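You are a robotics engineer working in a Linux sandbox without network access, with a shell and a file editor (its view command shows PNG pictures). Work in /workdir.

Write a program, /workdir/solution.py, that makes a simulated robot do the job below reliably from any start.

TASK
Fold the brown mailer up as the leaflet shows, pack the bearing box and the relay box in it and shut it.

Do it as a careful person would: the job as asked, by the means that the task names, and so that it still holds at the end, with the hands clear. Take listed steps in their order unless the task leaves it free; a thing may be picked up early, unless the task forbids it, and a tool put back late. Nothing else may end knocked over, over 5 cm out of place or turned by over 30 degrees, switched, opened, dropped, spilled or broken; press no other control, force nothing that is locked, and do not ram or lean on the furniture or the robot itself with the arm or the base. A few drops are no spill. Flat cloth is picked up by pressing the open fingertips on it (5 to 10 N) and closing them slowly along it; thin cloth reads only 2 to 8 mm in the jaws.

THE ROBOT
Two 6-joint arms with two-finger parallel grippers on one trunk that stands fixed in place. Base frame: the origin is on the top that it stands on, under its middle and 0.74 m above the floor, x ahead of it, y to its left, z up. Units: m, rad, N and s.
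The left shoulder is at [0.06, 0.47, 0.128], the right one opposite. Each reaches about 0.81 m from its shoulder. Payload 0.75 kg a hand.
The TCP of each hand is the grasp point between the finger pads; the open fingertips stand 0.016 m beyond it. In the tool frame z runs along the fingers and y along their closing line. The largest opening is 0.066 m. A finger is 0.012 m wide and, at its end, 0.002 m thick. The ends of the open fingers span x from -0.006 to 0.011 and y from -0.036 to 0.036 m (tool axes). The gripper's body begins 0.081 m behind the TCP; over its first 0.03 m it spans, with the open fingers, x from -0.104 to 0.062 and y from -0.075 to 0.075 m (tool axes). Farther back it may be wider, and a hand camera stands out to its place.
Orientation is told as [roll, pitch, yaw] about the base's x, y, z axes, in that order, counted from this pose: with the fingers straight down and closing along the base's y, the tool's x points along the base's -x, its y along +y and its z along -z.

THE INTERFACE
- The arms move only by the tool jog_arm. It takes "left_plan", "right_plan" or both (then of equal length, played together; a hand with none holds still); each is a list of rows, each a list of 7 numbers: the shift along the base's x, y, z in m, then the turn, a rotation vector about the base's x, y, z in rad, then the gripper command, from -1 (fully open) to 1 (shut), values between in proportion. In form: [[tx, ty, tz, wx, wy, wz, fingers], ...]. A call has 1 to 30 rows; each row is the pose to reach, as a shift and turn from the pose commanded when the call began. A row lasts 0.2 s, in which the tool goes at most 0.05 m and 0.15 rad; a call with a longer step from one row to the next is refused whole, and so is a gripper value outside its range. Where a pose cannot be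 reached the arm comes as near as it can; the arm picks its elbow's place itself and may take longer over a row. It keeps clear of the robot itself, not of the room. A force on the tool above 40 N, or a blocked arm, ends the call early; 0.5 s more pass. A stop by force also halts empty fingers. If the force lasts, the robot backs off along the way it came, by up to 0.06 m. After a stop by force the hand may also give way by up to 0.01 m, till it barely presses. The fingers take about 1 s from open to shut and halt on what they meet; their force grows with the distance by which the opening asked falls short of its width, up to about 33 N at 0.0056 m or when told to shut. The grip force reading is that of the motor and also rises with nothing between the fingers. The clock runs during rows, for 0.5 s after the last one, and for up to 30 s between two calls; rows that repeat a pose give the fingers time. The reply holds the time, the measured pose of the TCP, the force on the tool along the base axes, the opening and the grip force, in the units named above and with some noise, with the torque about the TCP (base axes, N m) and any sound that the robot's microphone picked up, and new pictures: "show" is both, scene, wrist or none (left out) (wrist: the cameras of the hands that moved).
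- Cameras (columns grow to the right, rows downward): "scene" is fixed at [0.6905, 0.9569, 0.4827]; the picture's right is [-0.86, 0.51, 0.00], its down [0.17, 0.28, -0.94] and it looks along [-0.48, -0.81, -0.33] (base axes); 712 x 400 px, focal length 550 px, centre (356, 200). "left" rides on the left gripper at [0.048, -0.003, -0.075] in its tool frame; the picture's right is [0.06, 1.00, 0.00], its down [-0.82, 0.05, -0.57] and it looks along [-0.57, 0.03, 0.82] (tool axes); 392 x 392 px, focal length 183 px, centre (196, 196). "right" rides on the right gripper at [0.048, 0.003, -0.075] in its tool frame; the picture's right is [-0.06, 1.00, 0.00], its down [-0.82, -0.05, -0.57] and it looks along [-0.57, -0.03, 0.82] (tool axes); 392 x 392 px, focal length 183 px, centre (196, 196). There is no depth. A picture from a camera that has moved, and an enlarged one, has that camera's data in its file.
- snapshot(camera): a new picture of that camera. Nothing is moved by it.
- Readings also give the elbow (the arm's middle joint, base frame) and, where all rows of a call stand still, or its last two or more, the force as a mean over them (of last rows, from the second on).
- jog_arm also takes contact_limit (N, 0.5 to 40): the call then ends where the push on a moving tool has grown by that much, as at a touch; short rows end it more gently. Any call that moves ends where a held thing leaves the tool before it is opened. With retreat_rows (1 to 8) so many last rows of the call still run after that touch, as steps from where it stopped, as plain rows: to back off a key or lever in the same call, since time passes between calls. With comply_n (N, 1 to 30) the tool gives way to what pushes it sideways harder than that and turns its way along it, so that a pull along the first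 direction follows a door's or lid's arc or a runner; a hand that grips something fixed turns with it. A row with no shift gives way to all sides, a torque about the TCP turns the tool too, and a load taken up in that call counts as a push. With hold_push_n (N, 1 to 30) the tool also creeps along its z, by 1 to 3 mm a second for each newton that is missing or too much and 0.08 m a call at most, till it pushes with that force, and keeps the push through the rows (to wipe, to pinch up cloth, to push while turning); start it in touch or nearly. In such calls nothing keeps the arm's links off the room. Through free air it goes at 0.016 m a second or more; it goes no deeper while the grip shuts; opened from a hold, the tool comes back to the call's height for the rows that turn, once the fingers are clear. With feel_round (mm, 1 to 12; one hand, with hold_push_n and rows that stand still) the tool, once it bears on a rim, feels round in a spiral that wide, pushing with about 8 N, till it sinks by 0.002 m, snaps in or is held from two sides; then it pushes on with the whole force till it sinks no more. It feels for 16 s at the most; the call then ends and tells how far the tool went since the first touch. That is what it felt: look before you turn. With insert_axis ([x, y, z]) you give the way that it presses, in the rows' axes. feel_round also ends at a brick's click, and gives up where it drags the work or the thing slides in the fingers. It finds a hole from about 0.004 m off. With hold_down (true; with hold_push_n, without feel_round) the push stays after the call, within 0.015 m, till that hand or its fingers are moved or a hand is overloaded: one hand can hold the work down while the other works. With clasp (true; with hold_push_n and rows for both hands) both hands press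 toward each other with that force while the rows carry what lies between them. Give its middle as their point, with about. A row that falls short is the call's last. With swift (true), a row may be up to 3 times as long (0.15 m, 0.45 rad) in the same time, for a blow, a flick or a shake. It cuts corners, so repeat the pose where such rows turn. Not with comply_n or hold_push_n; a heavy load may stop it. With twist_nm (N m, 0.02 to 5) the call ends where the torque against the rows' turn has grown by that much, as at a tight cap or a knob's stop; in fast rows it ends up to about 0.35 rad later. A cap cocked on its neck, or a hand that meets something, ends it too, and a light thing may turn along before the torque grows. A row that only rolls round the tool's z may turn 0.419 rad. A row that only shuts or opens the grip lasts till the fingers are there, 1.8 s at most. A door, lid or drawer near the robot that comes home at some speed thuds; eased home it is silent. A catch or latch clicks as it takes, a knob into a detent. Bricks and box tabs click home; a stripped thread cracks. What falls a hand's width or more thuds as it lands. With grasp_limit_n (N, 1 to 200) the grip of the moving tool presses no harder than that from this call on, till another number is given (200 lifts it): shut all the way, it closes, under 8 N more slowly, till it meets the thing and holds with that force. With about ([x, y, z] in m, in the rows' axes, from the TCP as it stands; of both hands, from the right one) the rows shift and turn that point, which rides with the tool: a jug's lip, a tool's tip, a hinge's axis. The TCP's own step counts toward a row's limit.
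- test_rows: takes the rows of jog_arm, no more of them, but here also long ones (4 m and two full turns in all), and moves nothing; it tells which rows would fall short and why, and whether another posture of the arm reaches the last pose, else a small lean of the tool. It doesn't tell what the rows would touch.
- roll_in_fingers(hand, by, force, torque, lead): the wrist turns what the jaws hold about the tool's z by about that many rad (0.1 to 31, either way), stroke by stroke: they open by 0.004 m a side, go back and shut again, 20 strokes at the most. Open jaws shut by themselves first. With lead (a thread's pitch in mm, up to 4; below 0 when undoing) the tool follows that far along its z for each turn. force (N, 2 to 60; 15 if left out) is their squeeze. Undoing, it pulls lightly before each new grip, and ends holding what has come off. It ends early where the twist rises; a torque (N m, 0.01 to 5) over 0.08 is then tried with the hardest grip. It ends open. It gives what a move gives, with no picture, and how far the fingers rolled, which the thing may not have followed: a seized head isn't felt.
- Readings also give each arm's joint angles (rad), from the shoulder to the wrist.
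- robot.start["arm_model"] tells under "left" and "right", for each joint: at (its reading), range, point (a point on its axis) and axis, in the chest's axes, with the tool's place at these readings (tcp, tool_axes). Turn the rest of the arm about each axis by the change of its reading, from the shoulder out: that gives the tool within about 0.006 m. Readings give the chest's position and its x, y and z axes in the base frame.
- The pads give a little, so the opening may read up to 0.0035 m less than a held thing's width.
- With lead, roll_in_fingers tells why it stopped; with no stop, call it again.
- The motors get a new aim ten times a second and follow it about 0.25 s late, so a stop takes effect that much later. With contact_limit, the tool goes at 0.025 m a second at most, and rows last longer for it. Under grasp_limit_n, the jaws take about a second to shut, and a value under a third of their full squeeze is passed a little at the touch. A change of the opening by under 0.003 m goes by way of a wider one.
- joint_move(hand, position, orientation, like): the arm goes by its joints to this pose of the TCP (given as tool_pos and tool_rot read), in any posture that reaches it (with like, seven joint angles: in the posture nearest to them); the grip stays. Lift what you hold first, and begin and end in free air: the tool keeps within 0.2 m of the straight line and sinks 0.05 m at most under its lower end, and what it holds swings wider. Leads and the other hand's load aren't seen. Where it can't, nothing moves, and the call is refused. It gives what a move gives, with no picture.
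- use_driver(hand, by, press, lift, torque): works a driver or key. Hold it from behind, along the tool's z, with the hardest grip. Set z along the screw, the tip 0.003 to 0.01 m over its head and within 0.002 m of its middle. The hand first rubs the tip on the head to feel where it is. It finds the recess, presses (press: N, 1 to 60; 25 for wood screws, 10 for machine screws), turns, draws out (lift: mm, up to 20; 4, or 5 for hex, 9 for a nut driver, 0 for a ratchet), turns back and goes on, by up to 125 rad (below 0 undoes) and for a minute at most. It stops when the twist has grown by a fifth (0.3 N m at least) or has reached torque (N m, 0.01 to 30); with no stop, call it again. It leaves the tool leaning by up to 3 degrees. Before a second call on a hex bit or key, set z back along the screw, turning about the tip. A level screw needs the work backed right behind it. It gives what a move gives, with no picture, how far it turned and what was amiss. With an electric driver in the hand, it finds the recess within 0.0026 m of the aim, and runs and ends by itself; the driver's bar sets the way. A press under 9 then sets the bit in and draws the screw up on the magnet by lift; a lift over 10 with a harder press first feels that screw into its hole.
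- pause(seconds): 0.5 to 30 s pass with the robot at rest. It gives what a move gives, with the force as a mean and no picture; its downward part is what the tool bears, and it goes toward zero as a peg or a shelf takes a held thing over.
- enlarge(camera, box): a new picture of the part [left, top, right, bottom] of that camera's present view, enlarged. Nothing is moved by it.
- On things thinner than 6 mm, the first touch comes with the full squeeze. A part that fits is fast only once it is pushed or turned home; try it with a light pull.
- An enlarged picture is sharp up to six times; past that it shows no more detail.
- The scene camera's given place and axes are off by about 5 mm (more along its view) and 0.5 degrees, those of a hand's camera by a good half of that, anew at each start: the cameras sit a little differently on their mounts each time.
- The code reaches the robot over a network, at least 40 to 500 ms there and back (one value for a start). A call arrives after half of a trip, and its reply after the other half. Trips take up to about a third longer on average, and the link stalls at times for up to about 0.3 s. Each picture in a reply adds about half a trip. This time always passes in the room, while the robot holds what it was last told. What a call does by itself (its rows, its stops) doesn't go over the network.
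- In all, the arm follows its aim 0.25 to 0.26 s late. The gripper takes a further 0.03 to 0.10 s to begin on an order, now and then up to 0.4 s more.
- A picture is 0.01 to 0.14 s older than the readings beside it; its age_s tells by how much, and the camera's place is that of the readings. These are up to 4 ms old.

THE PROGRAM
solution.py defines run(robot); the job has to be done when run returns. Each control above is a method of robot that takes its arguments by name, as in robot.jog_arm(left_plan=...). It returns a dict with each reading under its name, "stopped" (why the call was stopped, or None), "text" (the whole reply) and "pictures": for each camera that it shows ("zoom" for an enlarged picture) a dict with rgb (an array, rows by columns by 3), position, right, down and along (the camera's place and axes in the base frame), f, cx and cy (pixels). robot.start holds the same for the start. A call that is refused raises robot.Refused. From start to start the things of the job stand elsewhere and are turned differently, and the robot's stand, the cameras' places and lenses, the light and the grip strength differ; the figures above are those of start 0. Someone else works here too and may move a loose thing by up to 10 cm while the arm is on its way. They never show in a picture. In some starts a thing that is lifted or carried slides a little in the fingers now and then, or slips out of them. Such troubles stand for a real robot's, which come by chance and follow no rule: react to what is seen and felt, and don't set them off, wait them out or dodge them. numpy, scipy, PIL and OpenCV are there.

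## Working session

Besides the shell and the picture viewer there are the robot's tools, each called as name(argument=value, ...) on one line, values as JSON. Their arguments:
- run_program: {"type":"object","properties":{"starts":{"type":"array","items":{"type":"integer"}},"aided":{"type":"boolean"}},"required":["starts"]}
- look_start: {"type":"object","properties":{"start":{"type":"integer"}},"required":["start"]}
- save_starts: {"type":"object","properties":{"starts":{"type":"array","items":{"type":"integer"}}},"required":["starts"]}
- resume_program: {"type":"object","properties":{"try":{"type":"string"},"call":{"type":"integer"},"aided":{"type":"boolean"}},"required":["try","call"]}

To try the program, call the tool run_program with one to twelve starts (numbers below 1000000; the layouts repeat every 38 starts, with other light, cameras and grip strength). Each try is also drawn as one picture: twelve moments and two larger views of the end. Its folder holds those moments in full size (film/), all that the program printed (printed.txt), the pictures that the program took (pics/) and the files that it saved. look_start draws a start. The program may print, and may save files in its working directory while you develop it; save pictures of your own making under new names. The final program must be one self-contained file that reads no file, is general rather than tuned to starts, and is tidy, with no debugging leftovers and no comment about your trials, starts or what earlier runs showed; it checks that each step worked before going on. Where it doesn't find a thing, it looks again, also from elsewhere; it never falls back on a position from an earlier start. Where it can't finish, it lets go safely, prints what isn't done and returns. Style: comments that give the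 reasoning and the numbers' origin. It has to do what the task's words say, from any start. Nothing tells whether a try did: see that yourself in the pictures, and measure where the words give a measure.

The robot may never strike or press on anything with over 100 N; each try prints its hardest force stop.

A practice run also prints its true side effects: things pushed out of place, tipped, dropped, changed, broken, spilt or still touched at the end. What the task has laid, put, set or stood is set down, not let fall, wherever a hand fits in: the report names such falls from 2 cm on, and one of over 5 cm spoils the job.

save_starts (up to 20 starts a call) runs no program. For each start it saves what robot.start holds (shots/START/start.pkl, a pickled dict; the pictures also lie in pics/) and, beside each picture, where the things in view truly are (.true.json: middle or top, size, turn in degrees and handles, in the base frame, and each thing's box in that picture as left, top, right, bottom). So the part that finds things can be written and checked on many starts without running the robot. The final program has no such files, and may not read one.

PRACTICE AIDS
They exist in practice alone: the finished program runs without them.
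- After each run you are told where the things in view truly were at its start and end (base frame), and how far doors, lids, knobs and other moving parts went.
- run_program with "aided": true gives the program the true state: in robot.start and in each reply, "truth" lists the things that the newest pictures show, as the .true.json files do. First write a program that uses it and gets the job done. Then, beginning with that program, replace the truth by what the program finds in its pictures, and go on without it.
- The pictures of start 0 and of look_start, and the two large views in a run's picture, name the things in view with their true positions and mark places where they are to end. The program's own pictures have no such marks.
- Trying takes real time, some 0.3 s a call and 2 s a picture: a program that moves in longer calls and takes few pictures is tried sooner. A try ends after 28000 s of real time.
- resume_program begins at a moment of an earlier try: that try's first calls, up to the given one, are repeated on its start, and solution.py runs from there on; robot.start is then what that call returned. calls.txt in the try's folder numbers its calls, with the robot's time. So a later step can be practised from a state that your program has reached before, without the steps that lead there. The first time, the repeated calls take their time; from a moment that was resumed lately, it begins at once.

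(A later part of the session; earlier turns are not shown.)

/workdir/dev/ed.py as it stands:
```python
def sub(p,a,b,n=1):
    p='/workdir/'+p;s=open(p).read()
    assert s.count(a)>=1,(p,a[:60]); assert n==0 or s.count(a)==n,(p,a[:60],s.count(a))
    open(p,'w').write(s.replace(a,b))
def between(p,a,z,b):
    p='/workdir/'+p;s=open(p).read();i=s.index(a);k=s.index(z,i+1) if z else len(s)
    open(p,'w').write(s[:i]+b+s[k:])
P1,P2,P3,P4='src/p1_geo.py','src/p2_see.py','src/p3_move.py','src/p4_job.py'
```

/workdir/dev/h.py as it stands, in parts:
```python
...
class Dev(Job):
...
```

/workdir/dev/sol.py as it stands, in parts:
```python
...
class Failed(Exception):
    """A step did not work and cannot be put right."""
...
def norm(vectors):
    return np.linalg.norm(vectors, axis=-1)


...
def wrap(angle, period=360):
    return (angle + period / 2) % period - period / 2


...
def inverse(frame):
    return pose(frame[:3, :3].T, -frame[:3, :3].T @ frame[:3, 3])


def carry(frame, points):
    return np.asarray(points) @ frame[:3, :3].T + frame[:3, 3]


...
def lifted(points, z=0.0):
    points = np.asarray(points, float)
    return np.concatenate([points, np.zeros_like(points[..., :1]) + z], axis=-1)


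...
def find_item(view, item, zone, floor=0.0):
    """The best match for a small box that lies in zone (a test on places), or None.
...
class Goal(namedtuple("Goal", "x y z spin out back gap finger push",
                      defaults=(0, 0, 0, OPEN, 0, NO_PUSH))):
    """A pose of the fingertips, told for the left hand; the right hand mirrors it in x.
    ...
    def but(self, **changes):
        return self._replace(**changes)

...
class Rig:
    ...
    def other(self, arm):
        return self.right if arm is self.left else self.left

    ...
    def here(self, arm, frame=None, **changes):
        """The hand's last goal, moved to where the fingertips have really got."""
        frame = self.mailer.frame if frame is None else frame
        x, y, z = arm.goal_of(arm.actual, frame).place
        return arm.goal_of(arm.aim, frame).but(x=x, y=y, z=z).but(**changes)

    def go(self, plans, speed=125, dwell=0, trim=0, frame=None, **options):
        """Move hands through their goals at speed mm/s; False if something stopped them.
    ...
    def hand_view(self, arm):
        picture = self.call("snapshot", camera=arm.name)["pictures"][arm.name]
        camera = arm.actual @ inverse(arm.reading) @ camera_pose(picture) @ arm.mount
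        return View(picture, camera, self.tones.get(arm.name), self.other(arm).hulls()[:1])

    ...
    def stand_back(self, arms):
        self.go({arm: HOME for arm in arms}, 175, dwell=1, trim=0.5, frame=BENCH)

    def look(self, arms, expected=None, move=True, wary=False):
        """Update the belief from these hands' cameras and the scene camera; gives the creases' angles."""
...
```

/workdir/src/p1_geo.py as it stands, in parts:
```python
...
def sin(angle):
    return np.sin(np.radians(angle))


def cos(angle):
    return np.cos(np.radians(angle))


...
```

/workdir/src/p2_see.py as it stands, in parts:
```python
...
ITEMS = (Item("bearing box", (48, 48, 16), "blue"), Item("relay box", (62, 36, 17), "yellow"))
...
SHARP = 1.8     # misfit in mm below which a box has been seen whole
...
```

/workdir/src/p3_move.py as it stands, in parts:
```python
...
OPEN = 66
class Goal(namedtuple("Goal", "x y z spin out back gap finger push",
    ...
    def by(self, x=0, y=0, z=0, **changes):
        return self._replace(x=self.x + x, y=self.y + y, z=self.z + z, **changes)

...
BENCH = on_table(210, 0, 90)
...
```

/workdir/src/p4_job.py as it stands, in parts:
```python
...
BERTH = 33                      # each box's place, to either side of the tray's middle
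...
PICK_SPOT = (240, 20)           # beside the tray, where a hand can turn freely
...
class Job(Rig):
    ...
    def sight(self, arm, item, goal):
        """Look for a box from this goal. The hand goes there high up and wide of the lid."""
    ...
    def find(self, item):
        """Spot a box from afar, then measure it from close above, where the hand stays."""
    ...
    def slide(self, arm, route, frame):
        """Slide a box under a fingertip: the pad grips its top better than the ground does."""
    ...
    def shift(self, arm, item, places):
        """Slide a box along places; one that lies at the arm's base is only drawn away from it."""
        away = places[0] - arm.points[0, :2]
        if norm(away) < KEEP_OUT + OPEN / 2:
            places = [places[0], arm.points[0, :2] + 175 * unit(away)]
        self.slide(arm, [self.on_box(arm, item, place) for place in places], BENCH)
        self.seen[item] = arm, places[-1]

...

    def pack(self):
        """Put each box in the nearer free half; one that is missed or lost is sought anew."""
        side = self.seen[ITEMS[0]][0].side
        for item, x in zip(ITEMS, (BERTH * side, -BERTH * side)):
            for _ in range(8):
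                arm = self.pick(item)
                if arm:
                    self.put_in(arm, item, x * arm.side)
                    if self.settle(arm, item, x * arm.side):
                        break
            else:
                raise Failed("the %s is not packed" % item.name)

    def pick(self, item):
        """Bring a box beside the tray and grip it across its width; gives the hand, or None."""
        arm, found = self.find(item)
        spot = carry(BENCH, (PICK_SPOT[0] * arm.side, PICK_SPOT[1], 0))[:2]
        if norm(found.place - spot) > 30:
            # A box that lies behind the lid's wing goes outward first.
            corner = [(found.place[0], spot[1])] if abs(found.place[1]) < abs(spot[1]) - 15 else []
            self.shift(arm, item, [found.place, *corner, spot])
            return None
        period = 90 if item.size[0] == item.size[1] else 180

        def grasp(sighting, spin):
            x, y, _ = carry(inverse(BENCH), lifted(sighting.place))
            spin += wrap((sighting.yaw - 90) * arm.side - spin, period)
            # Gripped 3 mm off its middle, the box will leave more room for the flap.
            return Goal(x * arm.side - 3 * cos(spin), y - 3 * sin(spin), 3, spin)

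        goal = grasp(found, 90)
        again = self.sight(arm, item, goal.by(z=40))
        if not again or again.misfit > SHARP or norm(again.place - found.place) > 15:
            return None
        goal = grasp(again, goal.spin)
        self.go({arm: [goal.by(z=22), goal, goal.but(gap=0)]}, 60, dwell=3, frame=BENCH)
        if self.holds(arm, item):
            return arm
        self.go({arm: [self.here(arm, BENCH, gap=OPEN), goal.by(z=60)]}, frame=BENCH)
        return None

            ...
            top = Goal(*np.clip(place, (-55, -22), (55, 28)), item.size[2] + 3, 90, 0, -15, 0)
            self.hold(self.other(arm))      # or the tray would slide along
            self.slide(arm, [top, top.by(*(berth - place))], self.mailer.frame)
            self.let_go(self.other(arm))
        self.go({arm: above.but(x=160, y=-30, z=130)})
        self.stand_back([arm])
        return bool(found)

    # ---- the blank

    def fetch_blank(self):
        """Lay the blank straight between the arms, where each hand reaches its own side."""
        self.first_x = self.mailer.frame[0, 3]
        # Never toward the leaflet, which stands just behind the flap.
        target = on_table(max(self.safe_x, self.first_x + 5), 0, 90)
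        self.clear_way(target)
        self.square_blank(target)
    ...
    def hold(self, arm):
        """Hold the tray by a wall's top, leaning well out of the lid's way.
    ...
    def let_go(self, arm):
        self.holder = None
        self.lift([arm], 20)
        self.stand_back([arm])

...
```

```bash
cd /workdir && cat runs/125_start11410/out.txt; cut -c1-170 runs/125_start11410/log.txt | head -40
```

```text
False
289 settle:1115 -[ 35  -5 111] e[ 2  1 16] F[13  4 -3] w66 | front=86 dM(3 1 -0) t0
look 291 q0.52 0s M(215 -1 89)  err(1.5 0.3 -0.3) inner+:91/86
item 291 beari None None [0.213, -0.117, 0.008] 
292 settle:1125 -[160 -31 144] e[ 0 -1 14] F[-12  -6   1] w66 | 
293 settle:1126/stand_back:821 -[159 -10 144] e[ 0 -1 14] F[-10  -7   3] w66 | 
294 find:997/sight:980 -[247  24  69] e[ 1 -1  6] F[-3  0  6] w66 | 
item 295 beari m15.3 [ 216.5 -120.6] 2 err [-0.6  0.8] 2 [0.213, -0.117, 0.008] 
296 find:997/sight:980 -[128  -4  87] e[-1  1  4] F[10  5 -1] w66 | 
item 297 beari m8.1 [ 216.  -123.9] 178 err [-1.1 -2.5] -2 [0.213, -0.117, 0.008] 
298 find:997/sight:980 -[128  -5  84] e[-1  0  1] F[-2 -1  5] w66 | 
item 299 beari m8.3 [ 216.2 -123.5] 178 err [-0.9 -2.1] -2 [0.213, -0.117, 0.008] 
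300 find:997/sight:980 -[128  -5  83] e[-1  0  0] F[-3 -2  2] w66 | 
item 301 beari m7.7 [ 216.1 -123.6] -1 err [-1.  -2.2] -1 [0.213, -0.117, 0.008] 
302 slide:1009/press:786 -[129  -5  27] e[0 0 1] F[-2 -2  5] w0 | 
303 slide:1009/press:790 -[130  -3  16] e[ 1  1 -2] F[-1 -1 14] w0 | 
304 slide:1009/press:797 -[130  -3  16] e[0 0 0] F[-3 -2 18] w0 | 
305 shift:1021/slide:1012 -[243  -6  16] e[ 4  1 -2] F[-11  -5   4] w0 | 
306 shift:1021/slide:1012 -[241  23  16] e[ 1  4 -2] F[-9 -6  4] w0 | 
307 slide:1014/lift:802 -[241  24  54] e[-1  1 -2] F[ 1  0 -8] w0 | 
308 find:997/sight:980 -[239  19  61] e[ 0  0 -2] F[-2  1 -8] w66 | 
item 309 beari m0.4 [ 186.6 -233.4] 90 err [-2.5 -0.9] 0 [0.185, -0.228, 0.008] 
310 pick:1080/sight:980 -[232  21  43] e[-1  1  0] F[-2 -2  6] w66 | 
item 311 beari m0.4 [ 186.5 -233.2] 0 err [-2.5 -0.8] 0 [0.185, -0.228, 0.008] 
312 pack:1054/pick:1084 -[233  19   3] e[ 0 -1  0] F[1 1 6] w47 | 
313 pack:1056/put_in:1098 -[160  -4  17] e[0 1 0] F[9 5 0] w47 | 
314 pack:1056/put_in:1101 -[31  0 27] e[-2  0  2] F[-3 -1  4] w47 | 
315 pack:1056/put_in:1103 -[33 -1  7] e[ 0 -1  2] F[-3 -1  9] w47 | 
316 pack:1056/put_in:1105 -[33 -2  9] e[ 0 -1  2] F[ 9  4 -2] w57 |  dM(-2 -1 -0) t0
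317 pack:1056/put_in:1106 -[34 -6 91] e[ 1  0 -4] F[-1  1 -6] w57 | 
318 pack:1057/settle:1115 -[34 -8 93] e[ 1 -2 -2] F[-3  0 -5] w66 | 
look 320 q0.51 0s M(215 -4 89)  err(0.4 1.1 -0.3) inner+:92/86
item 320 beari m0.9 [211.4 -37.7] 88 err [-0.7 -0.3] -1 [0.208, -0.033, 0.011] 
321 pack:1057/settle:1125 -[161 -33 128] e[ 1 -3 -2] F[-11  -6  -1] w66 | 
322 settle:1126/stand_back:821 -[156 -10 128] e[ 0 -1 -2] F[-9 -6  3] w66 | 
323 find:997/sight:980 +[272  80  69] e[-2  1  5] F[-1 -1  4] w66 | 
item 324 relay m0.6 [140.3 276.4] -2 err [1.3 2.9] -0 [0.135, 0.278, 0.009] 
325 slide:1009/press:786 +[276  78  30] e[ 1 -1  3] F[-2  0  5] w0 | 
326 slide:1009/press:790 +[274  80  18] e[ 0  0 -1] F[ 1 -1 16] w0 | 
327 slide:1009/press:797 +[274  80  18] e[0 0 0] F[ 0  0 19] w0 | 
328 shift:1021/slide:1012 +[242  29  18] e[-1 -1 -1] F[-5 -2  1] w0 | 
```

```bash
cd /workdir && grep -l "put_in.*left the tool" runs/*/out.txt | head; grep -h "put_in.*!!" runs/*/log.txt | head; cat > dev/drop.py <<'E'
"""Stand-in for a box that slips: the jaws are opened at a chosen point of the carry."""
from h import *
import h
def run_drop(robot,src,drops,last=9):
    g0=Dev.go;todo={k:list(v) for k,v in drops.items()}
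    def go_(s,plans,*a,**k):
        f=sys._getframe(1)
        if f.f_code.co_name=='put_in':
            (arm,goals),=plans.items();item=f.f_locals['item'];q=todo.get(item.name[0])
            if q and isinstance(goals,list) and goals[0].z==80:
                x=q.pop(0);w=item.size[1]
                g0(s,{arm:[goals[0],goals[0].but(x=x)]});g0(s,{arm:goals[0].but(x=x,gap=w+3)},dwell=2);g0(s,{arm:goals[0].but(x=x,gap=0)})
                s.hand_view(arm);t=s.things.get(item.name);print('DROP',item.name,x,s.n,t['centre'],t['yaw'],t.get('tilt'))
                plans={arm:goals[1:]}
        return g0(s,plans,*a,**k)
    Dev.go=go_
    h.go(robot,src=src,first=9,last=last)
E
cat > mkd.sh <<'E'
cd /workdir; cat src/p[1-4]*.py > dev/sol.py; python3 -m py_compile dev/sol.py
cat > /workdir/solution.py <<F
import sys; sys.path.insert(0,'/workdir/dev')
from drop import *
def run(robot): run_drop(robot,$1)
F
E
sh mkd.sh "'123_start11410',dict(b=[104,94,80],r=[100,92,80])"
```

```text
runs/064_start12/out.txt
321 pack:935/put_in:974 -[181  -5  16] e[21  0 -1] F[-9 -7 -3] w0 |  !!
```

resume_program(try="123_start11410", call=288, aided=true)

```text
start 11410: the program ran to its end; ended at 918 s after 200 calls; force stops 0; side effects: spare bearing was dropped, not set down; spare relay was dropped, not set down; bearing box was let fall 7 cm into its place; relay box was let fall 8 cm into its place; picture: runs/126_start11410/film.png
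truly, at the start (base frame, m): brown mailer middle [0.227, -0.049, 0.002], turned 66.0 degrees; bearing box middle [0.149, -0.353, 0.008], turned -23.0 degrees; brown mailer inside top [0.224, -0.048, 0.003], turned 66.0 degrees; relay box middle [0.131, 0.211, 0.009], turned 179.0 degrees; brown mailer right front ear middle [0.349, 0.021, 0.002], turned to -0.0 degrees (shut 90.0, open 0.0); brown mailer right outer wall middle [0.277, 0.063, 0.002], turned to -0.0 degrees (shut 90.0, open 0.0); brown mailer right wall top middle [0.291, 0.093, 0.002], turned to 0.0 degrees (shut 90.0, open 0.0); brown mailer front wall middle [0.304, -0.083, 0.002], turned to 0.0 degrees (shut 90.0, open 0.0); brown mailer right inner wall middle [0.304, 0.123, 0.002], turned to 0.0 degrees (shut 90.0, open 0.0); brown mailer right back ear middle [0.198, 0.088, 0.002], turned to 0.0 degrees (shut 90.0, open 0.0); brown mailer back wall middle [0.151, -0.015, 0.002], turned to -0.0 degrees (shut 90.0, open 0.0); brown mailer left front ear middle [0.256, -0.186, 0.002], turned to -0.0 degrees (shut 90.0, open 0.0); brown mailer left outer wall middle [0.178, -0.162, 0.002], turned to -0.0 degrees (shut 90.0, open 0.0); brown mailer right lid wing middle [0.118, 0.113, 0.002], turned to 0.0 degrees (shut 90.0, open 0.0); brown mailer lid middle [0.076, 0.018, 0.002], turned to -0.0 degrees (shut 90.0, open 0.0); brown mailer left wall top middle [0.164, -0.192, 0.002], turned to 0.0 degrees (shut 90.0, open 0.0)
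truly, at the end (base frame, m): brown mailer middle [0.211, 0.004, 0.002], turned 88.0 degrees; bearing box middle [0.206, -0.026, 0.011], turned 4.0 degrees; brown mailer inside top [0.207, 0.004, 0.003], turned 88.0 degrees; relay box middle [0.212, 0.035, 0.012], turned 177.0 degrees; brown mailer right lid wing middle [0.15, 0.109, 0.113], turned to 0.5 degrees (shut 90.0, open 0.0); brown mailer left lid wing middle [0.145, -0.098, 0.113], turned to 0.5 degrees (shut 90.0, open 0.0); brown mailer right wall top middle [0.213, 0.094, 0.06], turned to 93.2 degrees (shut 90.0, open 0.0); brown mailer left wall top middle [0.208, -0.086, 0.06], turned to 93.0 degrees (shut 90.0, open 0.0); brown mailer right outer wall middle [0.213, 0.098, 0.031], turned to 89.5 degrees (shut 90.0, open 0.0); brown mailer right inner wall middle [0.213, 0.09, 0.031], turned to 86.1 degrees (shut 90.0, open 0.0); brown mailer right front ear middle [0.245, 0.093, 0.031], turned to 89.4 degrees (shut 90.0, open 0.0); brown mailer right back ear middle [0.18, 0.095, 0.032], turned to 89.4 degrees (shut 90.0, open 0.0); brown mailer left outer wall middle [0.208, -0.089, 0.031], turned to 89.5 degrees (shut 90.0, open 0.0); brown mailer left inner wall middle [0.208, -0.082, 0.031], turned to 86.3 degrees (shut 90.0, open 0.0); brown mailer left back ear middle [0.176, -0.085, 0.032], turned to 89.4 degrees (shut 90.0, open 0.0); brown mailer lid middle [0.147, 0.006, 0.113], turned to 0.1 degrees (shut 90.0, open 0.0)
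truly, parts that move: brown mailer right front ear turns from 90 (shut) to 0 (open) degrees: -0 at the start, -37.9 to 157.5 on the way, 89.4 at the end; brown mailer right outer wall turns from 90 (shut) to 0 (open) degrees: -0 at the start, -0.2 to 90.5 on the way, 89.5 at the end; brown mailer right wall top turns from 90 (shut) to 0 (open) degrees: 0 at the start, 0 to 97.9 on the way, 93.2 at the end; brown mailer front wall turns from 90 (shut) to 0 (open) degrees: 0 at the start, 0 to 150.8 on the way, 87.4 at the end; brown mailer right inner wall turns from 90 (shut) to 0 (open) degrees: 0 at the start, 0 to 108.8 on the way, 86.1 at the end; brown mailer right back ear turns from 90 (shut) to 0 (open) degrees: 0 at the start, 0 to 172 on the way, 89.4 at the end; brown mailer back wall turns from 90 (shut) to 0 (open) degrees: -0 at the start, -0 to 92.6 on the way, 85 at the end; brown mailer left front ear turns from 90 (shut) to 0 (open) degrees: -0 at the start, -37.9 to 157.7 on the way, 89.4 at the end
```

```bash
cd /workdir && cat runs/126_start11410/out.txt; grep ^item runs/126_start11410/log.txt | cut -c1-120 | head -30
```

```text
DROP bearing box 104 312 [0.211, -0.148, 0.008] 4.0 180
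DROP bearing box 94 340 [0.214, -0.155, 0.008] 1.0 0
DROP bearing box 80 368 [0.194, -0.044, 0.011] 4.0 180
DROP relay box 100 408 [0.218, 0.129, 0.009] -177.0 180
DROP relay box 92 436 [0.213, 0.095, 0.07] 179.0 177
DROP relay box 80 464 [0.211, 0.053, 0.012] 176.0 180
ok9@487 DONE t=918
item 290 beari m0.5 [ 149.2 -358.1] -23 err [-3.9 -0.6] -0 [0.149, -0.353, 0.008] 
item 297 beari m0.6 [ 169.9 -329.5] 64 err [-3.2 -0.1] -0 [0.169, -0.325, 0.008] 
item 304 beari m0.4 [ 185.1 -244.8] -26 err [-3.  -0.4] 0 [0.184, -0.24, 0.008] 
item 306 beari m0.4 [ 184.9 -245. ] 154 err [-3.2 -0.5] 0 [0.184, -0.24, 0.008] 
item 318 beari None None [0.211, -0.148, 0.008] 180
item 322 beari m16.0 [ 215.1 -149.9] 9 err [-0.   2.5] 5 [0.211, -0.148, 0.008] 180
item 324 beari m0.6 [ 214.2 -151.8] 94 err [-0.9  0.7] -0 [0.211, -0.148, 0.008] 180
item 332 beari m0.4 [ 187.3 -240.9] 95 err [-2.8 -0.4] -0 [0.186, -0.236, 0.008] 180
item 334 beari m0.4 [ 187.3 -240.7] 95 err [-2.8 -0.3] 0 [0.186, -0.236, 0.008] 180
item 346 beari None None [0.214, -0.155, 0.008] 
item 350 beari m18.5 [ 217.8 -157.7] 3 err [-0.3  1.7] 2 [0.214, -0.155, 0.008] 
item 352 beari m0.5 [ 216.6 -160.5] 180 err [-1.5 -1.1] -1 [0.214, -0.155, 0.008] 
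item 360 beari m0.4 [ 186.8 -241. ] 90 err [-2.3 -0.5] -1 [0.185, -0.236, 0.008] 
item 362 beari m0.4 [ 186.9 -241.4] 90 err [-2.2 -1. ] -1 [0.185, -0.236, 0.008] 
item 374 beari m2.3 [196.2 -48.3] 4 err [-1.8  0.1] -0 [0.194, -0.044, 0.011] 180
item 388 beari m1.5 [208.9 -31. ] 5 err [-1.2  0.4] 1 [0.206, -0.027, 0.011] 180
item 392 relay m0.6 [140.2 275.9] 178 err [1.2 2.4] -0 [0.135, 0.278, 0.009] 
item 400 relay m0.5 [190.4 242. ] -1 err [1.3 2.4] -0 [0.185, 0.244, 0.009] 
item 402 relay m0.5 [190.6 242.1] -1 err [1.5 2.5] 0 [0.185, 0.244, 0.009] 
item 414 relay None None [0.218, 0.129, 0.009] 180
item 418 relay m14.1 [222.8 123.2] -3 err [ 0.7 -1.3] -6 [0.218, 0.129, 0.009] 180
item 420 relay m0.5 [222.4 126.2] 2 err [0.3 1.6] -1 [0.218, 0.129, 0.009] 180
item 428 relay m0.4 [187.7 236.1] 3 err [0.7 1.5] -0 [0.183, 0.239, 0.008] 180
item 430 relay m0.3 [188.1 236.3] 183 err [1.  1.8] -0 [0.183, 0.239, 0.008] 180
item 442 relay None None [0.211, 0.14, 0.009] 
item 446 relay m15.1 [216.  133.7] -10 err [ 0.9 -1.8] -8 [0.211, 0.14, 0.009] 
item 448 relay m0.6 [215.5 137. ] 178 err [0.4 1.4] -0 [0.211, 0.14, 0.009] 
item 456 relay m0.5 [186.2 240.1] 178 err [1.1 2.5] -0 [0.181, 0.242, 0.009] 
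item 458 relay m0.4 [186.4 240.2] -2 err [1.3 2.6] -0 [0.181, 0.242, 0.009] 
item 470 relay m0.9 [213.7  50.8] -3 err [-1.4  2.2] 1 [0.211, 0.053, 0.012] 180
```

```bash
cd /workdir && python3 - <<'E'
import sys; sys.path.insert(0,'dev')
from ed import *
between(P4,"    def pack(self):","    # ---- the blank",'''    def pack(self):
        """Put each box in the nearer free half; one that is missed or lost is sought anew."""
        side = self.seen[ITEMS[0]][0].side
        for item, x in zip(ITEMS, (BERTH * side, -BERTH * side)):
            for _ in range(10):
                arm = self.pick(item)
                if arm:
                    placed = self.put_in(arm, item, x * arm.side)
                    if self.settle(arm, item, x * arm.side, placed):
                        break
            else:
                raise Failed("the %s is not packed" % item.name)

    @staticmethod
    def grasp(arm, item, found, spin=90):
        """Jaws across a box's width, 3 mm off its middle so that it will leave more room for the flap."""
        x, y, _ = carry(inverse(BENCH), lifted(found.place))
        spin += wrap((found.yaw - 90) * arm.side - spin, 90 if item.size[0] == item.size[1] else 180)
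        return Goal(x * arm.side - 3 * cos(spin), y - 3 * sin(spin), 3, spin)

    @staticmethod
    def holds(arm, item):
        """The pads give, so the opening reads up to 3.5 mm less than the box's width."""
        return -5 < arm.width - item.size[1] < 3

    def pick(self, item):
        """Bring a box beside the tray and grip it; gives the hand, or None."""
        arm, found = self.find(item)
        spot = carry(BENCH, (PICK_SPOT[0] * arm.side, PICK_SPOT[1], 0))[:2]
        if norm(found.place - spot) > 30:
            # A box that lies behind the lid's wing goes outward first.
            corner = [(found.place[0], spot[1])] if abs(found.place[1]) < abs(spot[1]) - 15 else []
            self.shift(arm, item, [found.place, *corner, spot])
            return None
        goal = self.grasp(arm, item, found)
        again = self.sight(arm, item, goal.by(z=40))
        if not again or again.misfit > SHARP or norm(again.place - found.place) > 15:
            return None
        goal = self.grasp(arm, item, again, goal.spin)
        self.go({arm: [goal.by(z=22), goal, goal.but(gap=0)]}, 60, dwell=3, frame=BENCH)
        if self.holds(arm, item):
            return arm
        self.go({arm: [self.here(arm, BENCH, gap=OPEN), goal.by(z=60)]}, frame=BENCH)
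        return None

    def put_in(self, arm, item, x):
        """Carry the box low, lift it just over the wall and set it down; False if it slipped out."""
        low, high = Goal(160, -5, 17, 90, gap=0), Goal(145, -5, 80, 90, gap=0)
        self.go({arm: [self.here(arm).by(z=14), low.but(x=215), low]}, trim=0.7)
        if self.holds(arm, item):
            self.go({arm: [high, high.but(x=x), high.but(x=x, y=0, z=25)]}, trim=0.7)
        return self.set_down(arm, item, x)

    def set_down(self, arm, item, x):
        """Lower the box onto the tray's floor and leave it; False if the jaws were empty by then."""
        if self.holds(arm, item):
            self.go({arm: Goal(x, 0, 5, 90, gap=0)}, 25)
        held, release = self.holds(arm, item), self.here(arm, gap=item.size[1] + 9)
        self.go({arm: release}, dwell=2)
        self.go({arm: [release.by(z=20), release.but(y=-6, z=95)]})
        return held

    def reseat(self, arm, item, found, x):
        """A box that fell into the tray lies anyhow: lift it over the other one and set it down square."""
        grip = self.grasp(arm, item, found).by(z=3, gap=item.size[1] + 12)
        self.go({arm: [grip.by(z=70), grip.by(z=22)]}, trim=0.7, frame=BENCH)
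        self.go({arm: [grip, grip.but(gap=0)]}, 60, dwell=3, frame=BENCH)
        self.go({arm: [self.here(arm).by(z=20), Goal(x, 0, 25, 90, gap=0)]})
        return self.set_down(arm, item, x)

    def settle(self, arm, item, x, placed):
        """Look into the tray and nudge the box clear of where wings and flap go; False if not there."""
        def local(spots):
            return carry(inverse(self.mailer.frame), lifted(spots))[..., :2] * (arm.side, 1)

        above, berth = Goal(x, -6, 95, 90), np.array([x, 3])
        for tries_left in range(4, -1, -1):
            self.go({arm: [arm.goal.but(z=95), above]}, dwell=1, trim=0.7)
            self.look([arm], move=False)
            found = find_item(self.views[0], item, lambda spots: (abs(local(spots)) < (88, 56)).all(-1), 3)
            if not found or not tries_left:
                break
            place = local(found.place)
            if norm(place - berth) > 7.5:
                top = Goal(*np.clip(place, (-55, -22), (55, 28)), item.size[2] + 3, 90, 0, -15, 0)
                self.hold(self.other(arm))      # or the tray would slide along
                self.slide(arm, [top, top.by(*(berth - place))], self.mailer.frame)
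                self.let_go(self.other(arm))
            elif placed:
                break
            else:
                placed = self.reseat(arm, item, found, x)
        self.go({arm: above.but(x=160, y=-30, z=130)})
        self.stand_back([arm])
        return bool(found)

''')
E
awk 'length>110' src/*.py; sed -n '/^ *3[0-9][0-9] /p' runs/126_start11410/log.txt | sed -n '58,80p' | cut -c1-150
sh mkd.sh "'123_start11410',dict(b=[72],r=[86,60])"
```

```text
376 hold:1523/press:786 +[91 -8 69] e[ 1  0 -1] F[-1 -1  4] w12 | 
377 hold:1523/press:790 +[90 -9 62] e[-1 -1  0] F[ 0 -2 11] w13 | 
378 hold:1523/press:797 +[90 -9 61] e[ 0  0 -1] F[ 7  0 27] w14 | 
379 slide:1009/press:786 -[48 15 28] e[-1  0  1] F[-2 -1  5] w0 | 
380 slide:1009/press:790 -[49 15 20] e[0 0 1] F[ 1  0 17] w0 | 
381 slide:1009/press:797 -[48 15 20] e[0 0 0] F[ 2  0 18] w0 | 
382 settle:1123/slide:1012 -[31  4 20] e[-2  1  1] F[16 10 14] w0 | 
383 slide:1014/lift:802 -[33  5 55] e[ 1  1 -5] F[ 0  0 -7] w0 | 
384 let_go:1542/lift:802 +[90 -8 80] e[-1  1 -1] F[-1  2 -8] w12 | 
385 let_go:1543/stand_back:821 +[160  -2 131] e[-1  0  1] F[-1  0 -8] w66 | 
386 pack:1057/settle:1115 -[33 -6 91] e[ 0  0 -4] F[-18  -6   1] w66 | 
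389 pack:1057/settle:1125 -[161 -31 127] e[ 1 -1 -3] F[-11  -6   0] w66 | 
390 settle:1126/stand_back:821 -[161 -11 127] e[ 1  0 -3] F[-10  -7   2] w66 | 
391 find:997/sight:980 +[269  83  63] e[ 0  2 -1] F[-1 -1  5] w66 | 
393 slide:1009/press:786 +[270  79  27] e[ 1 -2  0] F[-2  0  4] w0 | 
394 slide:1009/press:790 +[269  82  18] e[ 0  1 -1] F[ 0  0 16] w0 | 
395 slide:1009/press:797 +[269  82  18] e[0 0 0] F[ 1 -1 22] w0 | 
396 shift:1021/slide:1012 +[238  31  18] e[-1 -1 -1] F[-8 -3  1] w0 | 
397 slide:1014/lift:802 +[237  31  57] e[ 0  0 -1] F[-1 -1 -7] w0 | 
398 find:997/sight:980 +[238  32  64] e[-1  0  0] F[-2  0  5] w66 | 
399 find:997/sight:980 +[238  32  63] e[-1  0 -1] F[-1  0  6] w66 | 
```

resume_program(try="123_start11410", call=288, aided=true)

```text
start 11410: the program ran to its end; ended at 753 s after 106 calls; force stops 0; side effects: none; picture: runs/127_start11410/film.png
truly, at the start (base frame, m): brown mailer middle [0.227, -0.049, 0.002], turned 66.0 degrees; bearing box middle [0.149, -0.353, 0.008], turned -23.0 degrees; brown mailer inside top [0.224, -0.048, 0.003], turned 66.0 degrees; relay box middle [0.131, 0.211, 0.009], turned 179.0 degrees; brown mailer right front ear middle [0.349, 0.021, 0.002], turned to -0.0 degrees (shut 90.0, open 0.0); brown mailer right outer wall middle [0.277, 0.063, 0.002], turned to -0.0 degrees (shut 90.0, open 0.0); brown mailer right wall top middle [0.291, 0.093, 0.002], turned to 0.0 degrees (shut 90.0, open 0.0); brown mailer front wall middle [0.304, -0.083, 0.002], turned to 0.0 degrees (shut 90.0, open 0.0); brown mailer right inner wall middle [0.304, 0.123, 0.002], turned to 0.0 degrees (shut 90.0, open 0.0); brown mailer right back ear middle [0.198, 0.088, 0.002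], turned to 0.0 degrees (shut 90.0, open 0.0); brown mailer back wall middle [0.151, -0.015, 0.002], turned to -0.0 degrees (shut 90.0, open 0.0); brown mailer left front ear middle [0.256, -0.186, 0.002], turned to -0.0 degrees (shut 90.0, open 0.0); brown mailer left outer wall middle [0.178, -0.162, 0.002], turned to -0.0 degrees (shut 90.0, open 0.0); brown mailer right lid wing middle [0.118, 0.113, 0.002], turned to 0.0 degrees (shut 90.0, open 0.0); brown mailer lid middle [0.076, 0.018, 0.002], turned to -0.0 degrees (shut 90.0, open 0.0); brown mailer left wall top middle [0.164, -0.192, 0.002], turned to 0.0 degrees (shut 90.0, open 0.0)
truly, at the end (base frame, m): brown mailer middle [0.212, -0.005, 0.002], turned 89.0 degrees; bearing box middle [0.208, -0.036, 0.011], turned 0.0 degrees; brown mailer inside top [0.208, -0.005, 0.003], turned 89.0 degrees; relay box middle [0.21, 0.028, 0.012], turned 179.0 degrees; brown mailer left lid wing middle [0.147, -0.108, 0.113], turned to 0.5 degrees (shut 90.0, open 0.0); brown mailer right lid wing middle [0.149, 0.099, 0.113], turned to 0.5 degrees (shut 90.0, open 0.0); brown mailer left wall top middle [0.211, -0.096, 0.06], turned to 92.8 degrees (shut 90.0, open 0.0); brown mailer right wall top middle [0.213, 0.085, 0.06], turned to 93.2 degrees (shut 90.0, open 0.0); brown mailer left outer wall middle [0.211, -0.099, 0.031], turned to 89.5 degrees (shut 90.0, open 0.0); brown mailer left inner wall middle [0.211, -0.092, 0.031], turned to 86.5 degrees (shut 90.0, open 0.0); brown mailer right outer wall middle [0.213, 0.088, 0.031], turned to 89.5 degrees (shut 90.0, open 0.0); brown mailer left back ear middle [0.178, -0.095, 0.032], turned to 89.4 degrees (shut 90.0, open 0.0); brown mailer right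 inner wall middle [0.213, 0.081, 0.031], turned to 86.1 degrees (shut 90.0, open 0.0); brown mailer right front ear middle [0.244, 0.084, 0.031], turned to 89.4 degrees (shut 90.0, open 0.0); brown mailer right back ear middle [0.18, 0.085, 0.032], turned to 89.4 degrees (shut 90.0, open 0.0); brown mailer lid middle [0.148, -0.005, 0.113], turned to 0.1 degrees (shut 90.0, open 0.0)
truly, parts that move: brown mailer right front ear turns from 90 (shut) to 0 (open) degrees: -0 at the start, -0 to 89.4 on the way, 89.4 at the end; brown mailer right outer wall turns from 90 (shut) to 0 (open) degrees: -0 at the start, -0 to 90.5 on the way, 89.5 at the end; brown mailer right wall top turns from 90 (shut) to 0 (open) degrees: 0 at the start, 0 to 94 on the way, 93.2 at the end; brown mailer front wall turns from 90 (shut) to 0 (open) degrees: 0 at the start, 0 to 87.4 on the way, 87.4 at the end; brown mailer right inner wall turns from 90 (shut) to 0 (open) degrees: 0 at the start, 0 to 86.2 on the way, 86.1 at the end; brown mailer right back ear turns from 90 (shut) to 0 (open) degrees: 0 at the start, 0 to 90.6 on the way, 89.4 at the end; brown mailer back wall turns from 90 (shut) to 0 (open) degrees: -0 at the start, -0 to 85 on the way, 85 at the end; brown mailer left front ear turns from 90 (shut) to 0 (open) degrees: -0 at the start, -0 to 90.1 on the way, 89.4 at the end
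```

```bash
cd /workdir && cat runs/127_start11410/out.txt; grep -E "^item|reseat|set_down|settle|!!" runs/127_start11410/log.txt | cut -c1-120 | head -70
```

```text
DROP bearing box 72 312 [0.213, -0.025, 0.011] -2.0 180
DROP relay box 86 361 [0.214, 0.039, 0.012] -180.0 180
ok9@393 DONE t=752
item 290 beari m0.5 [ 149.  -357.9] 67 err [-4.1 -0.4] -0 [0.149, -0.353, 0.008] 
item 297 beari m0.5 [ 169.8 -328.2] -26 err [-3.3  0.2] -0 [0.169, -0.324, 0.008] 
item 304 beari m0.4 [ 184.9 -244.1] 64 err [-3.2 -0.7] 0 [0.184, -0.239, 0.008] 
item 306 beari m0.4 [ 185.  -244.3] -26 err [-3.1 -0.8] -0 [0.184, -0.239, 0.008] 
314 put_in:1100/set_down:1107 -[30 -1 28] e[0 0 0] F[13  5  0] w57 | 
315 put_in:1100/set_down:1108 -[32 -7 89] e[ 1 -1 -6] F[ 0  0 -8] w57 | 
316 pack:1057/settle:1126 -[34 -7 91] e[ 1 -1 -4] F[-18  -6   1] w66 | 
item 318 beari m1.7 [217.3 -28.7] 87 err [0.2 0.8] -1 [0.213, -0.025, 0.011] 180
319 settle:1134/hold:1537 +[121  -8 105] e[ 0  0 -2] F[ 6  6 -1] w12 | 
326 settle:1135/slide:1012 -[33  4 20] e[0 1 1] F[-17  -8   8] w0 | 
330 pack:1057/settle:1126 -[33 -5 92] e[ 0  1 -3] F[-18  -7   0] w66 | 
item 332 beari m1.0 [211.3 -38.9] -2 err [-0.8 -0.4] -0 [0.208, -0.034, 0.011] 180
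333 settle:1140/reseat:1114 -[33  1 32] e[-1  0  4] F[-3  0  4] w60 | 
334 settle:1140/reseat:1115 -[34 -2  7] e[ 0 -2  1] F[-3 -1  8] w47 | 
335 settle:1140/reseat:1116 -[35 -1 16] e[ 2 -1 -9] F[ 2  0 -3] w47 |  dM(-2 -0 -0) t0
336 reseat:1117/set_down:1105 -[33 -1  7] e[ 0 -1  2] F[-6 -2 10] w47 | 
337 reseat:1117/set_down:1107 -[33 -4  7] e[ 1 -3  0] F[11  3  0] w58 |  dM(-2 -0 -0) t0
338 reseat:1117/set_down:1108 -[34 -7 90] e[ 1 -1 -5] F[-1  0 -7] w58 | 
339 pack:1057/settle:1126 -[34 -8 92] e[ 1 -2 -3] F[-11  -4  -2] w66 | 
item 341 beari m1.2 [211.4 -40.1] 179 err [-0.7  0.3] -1 [0.208, -0.036, 0.011] 180
342 pack:1057/settle:1141 -[160 -30 129] e[ 0  0 -1] F[-10  -7   0] w66 | 
343 settle:1142/stand_back:821 -[150  -6 129] e[ 0  1 -1] F[-11  -6   2] w66 | 
item 345 relay m0.6 [140.3 275.9] 178 err [1.2 2.3] 0 [0.135, 0.278, 0.009] 
item 353 relay m0.5 [190.8 241.3] 179 err [0.7 1.7] 0 [0.186, 0.244, 0.009] 
item 355 relay m0.4 [191.2 241.4] 179 err [1.1 1.9] 0 [0.186, 0.244, 0.009] 
363 put_in:1100/set_down:1107 +[31  0 30] e[-1  0  1] F[12  4 -2] w45 | 
364 put_in:1100/set_down:1108 +[32 -6 90] e[ 0  0 -5] F[-2  0 -7] w45 | 
365 pack:1057/settle:1126 +[33 -6 90] e[ 0  0 -5] F[-18  -6   0] w66 | 
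item 367 relay m0.9 [216.3  36.9] 1 err [-1.8  2.3] 1 [0.214, 0.039, 0.012] 180
368 settle:1134/hold:1537 -[120  -7 107] e[0 1 0] F[-1 -2  6] w12 | 
375 settle:1135/slide:1012 +[31  0 22] e[-2 -3  2] F[15  3 12] w0 | 
379 pack:1057/settle:1126 +[33 -7 91] e[ 0 -1 -4] F[-17  -6   1] w66 | 
item 381 relay m0.8 [214.8  22.9] 1 err [-1.3  2.3] 0 [0.212, 0.025, 0.012] 180
382 settle:1140/reseat:1114 +[31 -4 33] e[ 0 -1  5] F[-1 -1  5] w48 | 
383 settle:1140/reseat:1115 +[31 -3  6] e[0 0 0] F[-3 -2  6] w35 | 
384 settle:1140/reseat:1116 +[32 -1 21] e[-1 -1 -4] F[-16  -5  -5] w35 | 
385 reseat:1117/set_down:1105 +[33  0  7] e[0 0 2] F[-1 -1  8] w35 | 
386 reseat:1117/set_down:1107 +[32 -1  8] e[-1  0  1] F[12  4  0] w45 | 
387 reseat:1117/set_down:1108 +[33 -7 91] e[ 0 -1 -4] F[-3  0 -7] w45 | 
388 pack:1057/settle:1126 +[33 -7 92] e[ 0 -1 -3] F[-17  -5   0] w66 | 
item 390 relay m0.9 [212.6  25.3] -1 err [-1.5  1.7] 0 [0.21, 0.028, 0.012] 180
391 pack:1057/settle:1141 +[160 -30 128] e[ 0  0 -2] F[-11  -6   0] w66 | 
392 settle:1142/stand_back:821 +[168  -4 129] e[ 0  0 -1] F[-9 -5  1] w66 | 
```

```bash
cd /workdir && cat runs/121_start11410/pics/353_right.json | head -c 400; echo; grep -B2 -A5 '!!' runs/123_start11410/log.txt | cut -c1-130 | head -50; grep -A6 "put_in.*!!" runs/064_start12/log.txt | cut -c1-130; grep -h "left the tool" runs/*/out.txt | cut -c1-110 | sed 's/^ *!! [0-9]* //; s/:[0-9]*//g' | awk '{print $1}' | sort | uniq -c
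```

```text
{"position": [0.1718, -0.036, 0.1891], "right": [0.0978, 0.9945, 0.0349], "down": [0.8217, -0.1005, 0.561], "along": [0.5614, -0.0261, -0.8271], "f": 183.3, "cx": 196.0, "cy": 196.0, "age_s": 0.1}
222 roll_side:1445/roll_over:1470 +[64  7 49] e[-2 -3  4] F[10  4  2] w32 | outer+=90 top+=98 inner+=31 bear+=94 bear-=94 dM(-6 -5
223 roll_side:1445/roll_over:1472 +[66 10 20] e[-5  0  6] F[8 4 2] w30 | fear+=89 inner+=62 bear+=89
224 roll_side:1445/lock_tabs:1479 +[81 11 21] e[-3  1  3] F[ 6  2 -2] w8 | top+=71 inner+=109 dM(2 1 1) t0 !!
225 roll_side:1445/lock_tabs:1479 +[81 10 23] e[-3  0  5] F[-10  -5  -5] w13 -[92 31 36] e[ 2 -1 -1] F[ 0  1 -1] w2 | top+=78 inne
226 roll_side:1445/lock_tabs:1481 +[88  9 24] e[-2 -1  7] F[4 1 2] w8 | top+=80
227 roll_side:1445/lock_tabs:1483 +[87  9 12] e[-3 -1  3] F[1 1 9] w9 | inner+=99 !!
228 left_side:1501/roll_side:1446 +[84  8 16] e[-3 -1  4] F[ 5  2 -4] w26 | top+=82 inner+=98
229 left_side:1501/roll_side:1447 +[84  1 92] e[-4 -2  7] F[-1 -1 -7] w26 | 
230 look:826/stand_back:821 +[156 -16 137] e[-4 -2  7] F[-10  -5   0] w66 |  dM(0 -2 -1) t0
look 232 q0.56 0s M(215 -3 88)  err(1.4 0.5 -0.1) top+:89/82 inner+:90/98
233 roll_side:1451/seat_tabs:1490 +[115 -24 115] e[-3  1  7] F[10  8 -2] w0 | 
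--
264 roll_side:1445/lock_tabs:1479 -[82 10 18] e[-2  0  0] F[-17  -8  -4] w13 | top-=71 inner-=104
265 roll_side:1445/lock_tabs:1481 -[90 10 18] e[0 0 1] F[0 0 2] w8 | inner-=109
266 roll_side:1445/lock_tabs:1483 -[90 10  5] e[ 0  0 -4] F[-3 -1 11] w9 | top-=82 inner-=98 !!
267 right_side:1511/roll_side:1446 -[94  9  4] e[ 3 -1 -1] F[-3 -3  7] w25 | 
268 right_side:1511/roll_side:1447 -[90  3 83] e[ 2  0 -2] F[-1  1 -8] w26 | 
269 look:826/stand_back:821 -[156 -11 129] e[ 1 -2 -1] F[-10  -7   2] w66 | 
look 271 q0.45 0s M(216 -5 88)  err(0.3 -0.1 -0.8) inner+:91/86 top-:90/82 inner-:90/97
272 roll_side:1451/seat_tabs:1490 -[119 -23 109] e[1 2 1] F[10  7 -4] w0 | 
321 pack:935/put_in:974 -[181  -5  16] e[21  0 -1] F[-9 -7 -3] w0 |  !!
322 pack:935/put_in:974 +[150 -15 131] e[-1  0  1] F[-2  0 -2] w66 -[158  -5  27] e[-2  0 10] F[7 6 0] w0 | 
323 pack:935/put_in:982 -[156  -6  29] e[-2 -1  2] F[ 0 -1 -7] w57 | 
324 pack:935/put_in:983 -[156  -8  96] e[-2 -2  1] F[-2 -1 -8] w57 | 
325 look:761/stand_back:754 +[149 -16 132] e[-1 -1  2] F[-4 -1 -1] w66 -[167  14 131] e[-1 -2  1] F[-8 -6  1] w65 | 
look 328 q0.48 0s M(219 8 95)  err(-0.3 0.8 0.4) 
329 pick:941/find:868 -[238  11 133] e[ 0 -1  3] F[ 9  4 -4] w65 | 
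      5 ['stopped
      3 ok0@24
      1 ok5@249
      1 ok7@235
      1 ok8@300
```

```bash
cd /workdir && cat src/p[1-4]*.py > solution.py && awk 'length>110' solution.py && python3 -m py_compile solution.py && cp solution.py dev/sol_128.py && diff dev/sol_121.py solution.py | head -40; ls runs | sed 's/.*start//' | sort -n | uniq | awk '$1>12000' | wc -l
```

```text
965a966
>         x += np.clip(130 - x, 0, 12)            # the fingers widen upward and must clear the tray's wall
974c975
<             return (abs(spots - (170, 310 * arm.side)) < (290, 210)).all(-1)
---
>             return (abs(spots - (170, 300 * arm.side)) < (290, 220)).all(-1)
992c993,994
<                 for _ in range(3):
---
>                 # Card right beside a box blurs its outline: then a place seen twice has to do.
>                 for misfit, surprise in ((SHARP, 30), (SHARP, 30), (SHARP, 30), (10, 4)):
994c996,997
<                         found = self.sight(arm, item, self.on_box(arm, item, place).by(z=45, gap=OPEN))
---
>                         top = self.on_box(arm, item, place)
>                         found = self.sight(arm, item, top.by(z=45 if top.x > 145 else 65, gap=OPEN))
997c1000
<                         if found and found.misfit < SHARP and norm(found.place - place) < 30:
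---
>                         if found and found.misfit < misfit and norm(found.place - place) < surprise:
1050c1053
<             for _ in range(8):
---
>             for _ in range(10):
1053,1054c1056,1057
<                     self.put_in(arm, item, x * arm.side)
<                     if self.settle(arm, item, x * arm.side):
---
>                     placed = self.put_in(arm, item, x * arm.side)
>                     if self.settle(arm, item, x * arm.side, placed):
1058a1062,1073
>     @staticmethod
>     def grasp(arm, item, found, spin=90):
>         """Jaws across a box's width, 3 mm off its middle so that it will leave more room for the flap."""
>         x, y, _ = carry(inverse(BENCH), lifted(found.place))
>         spin += wrap((found.yaw - 90) * arm.side - spin, 90 if item.size[0] == item.size[1] else 180)
>         return Goal(x * arm.side - 3 * cos(spin), y - 3 * sin(spin), 3, spin)
> 
>     @staticmethod
>     def holds(arm, item):
0
```

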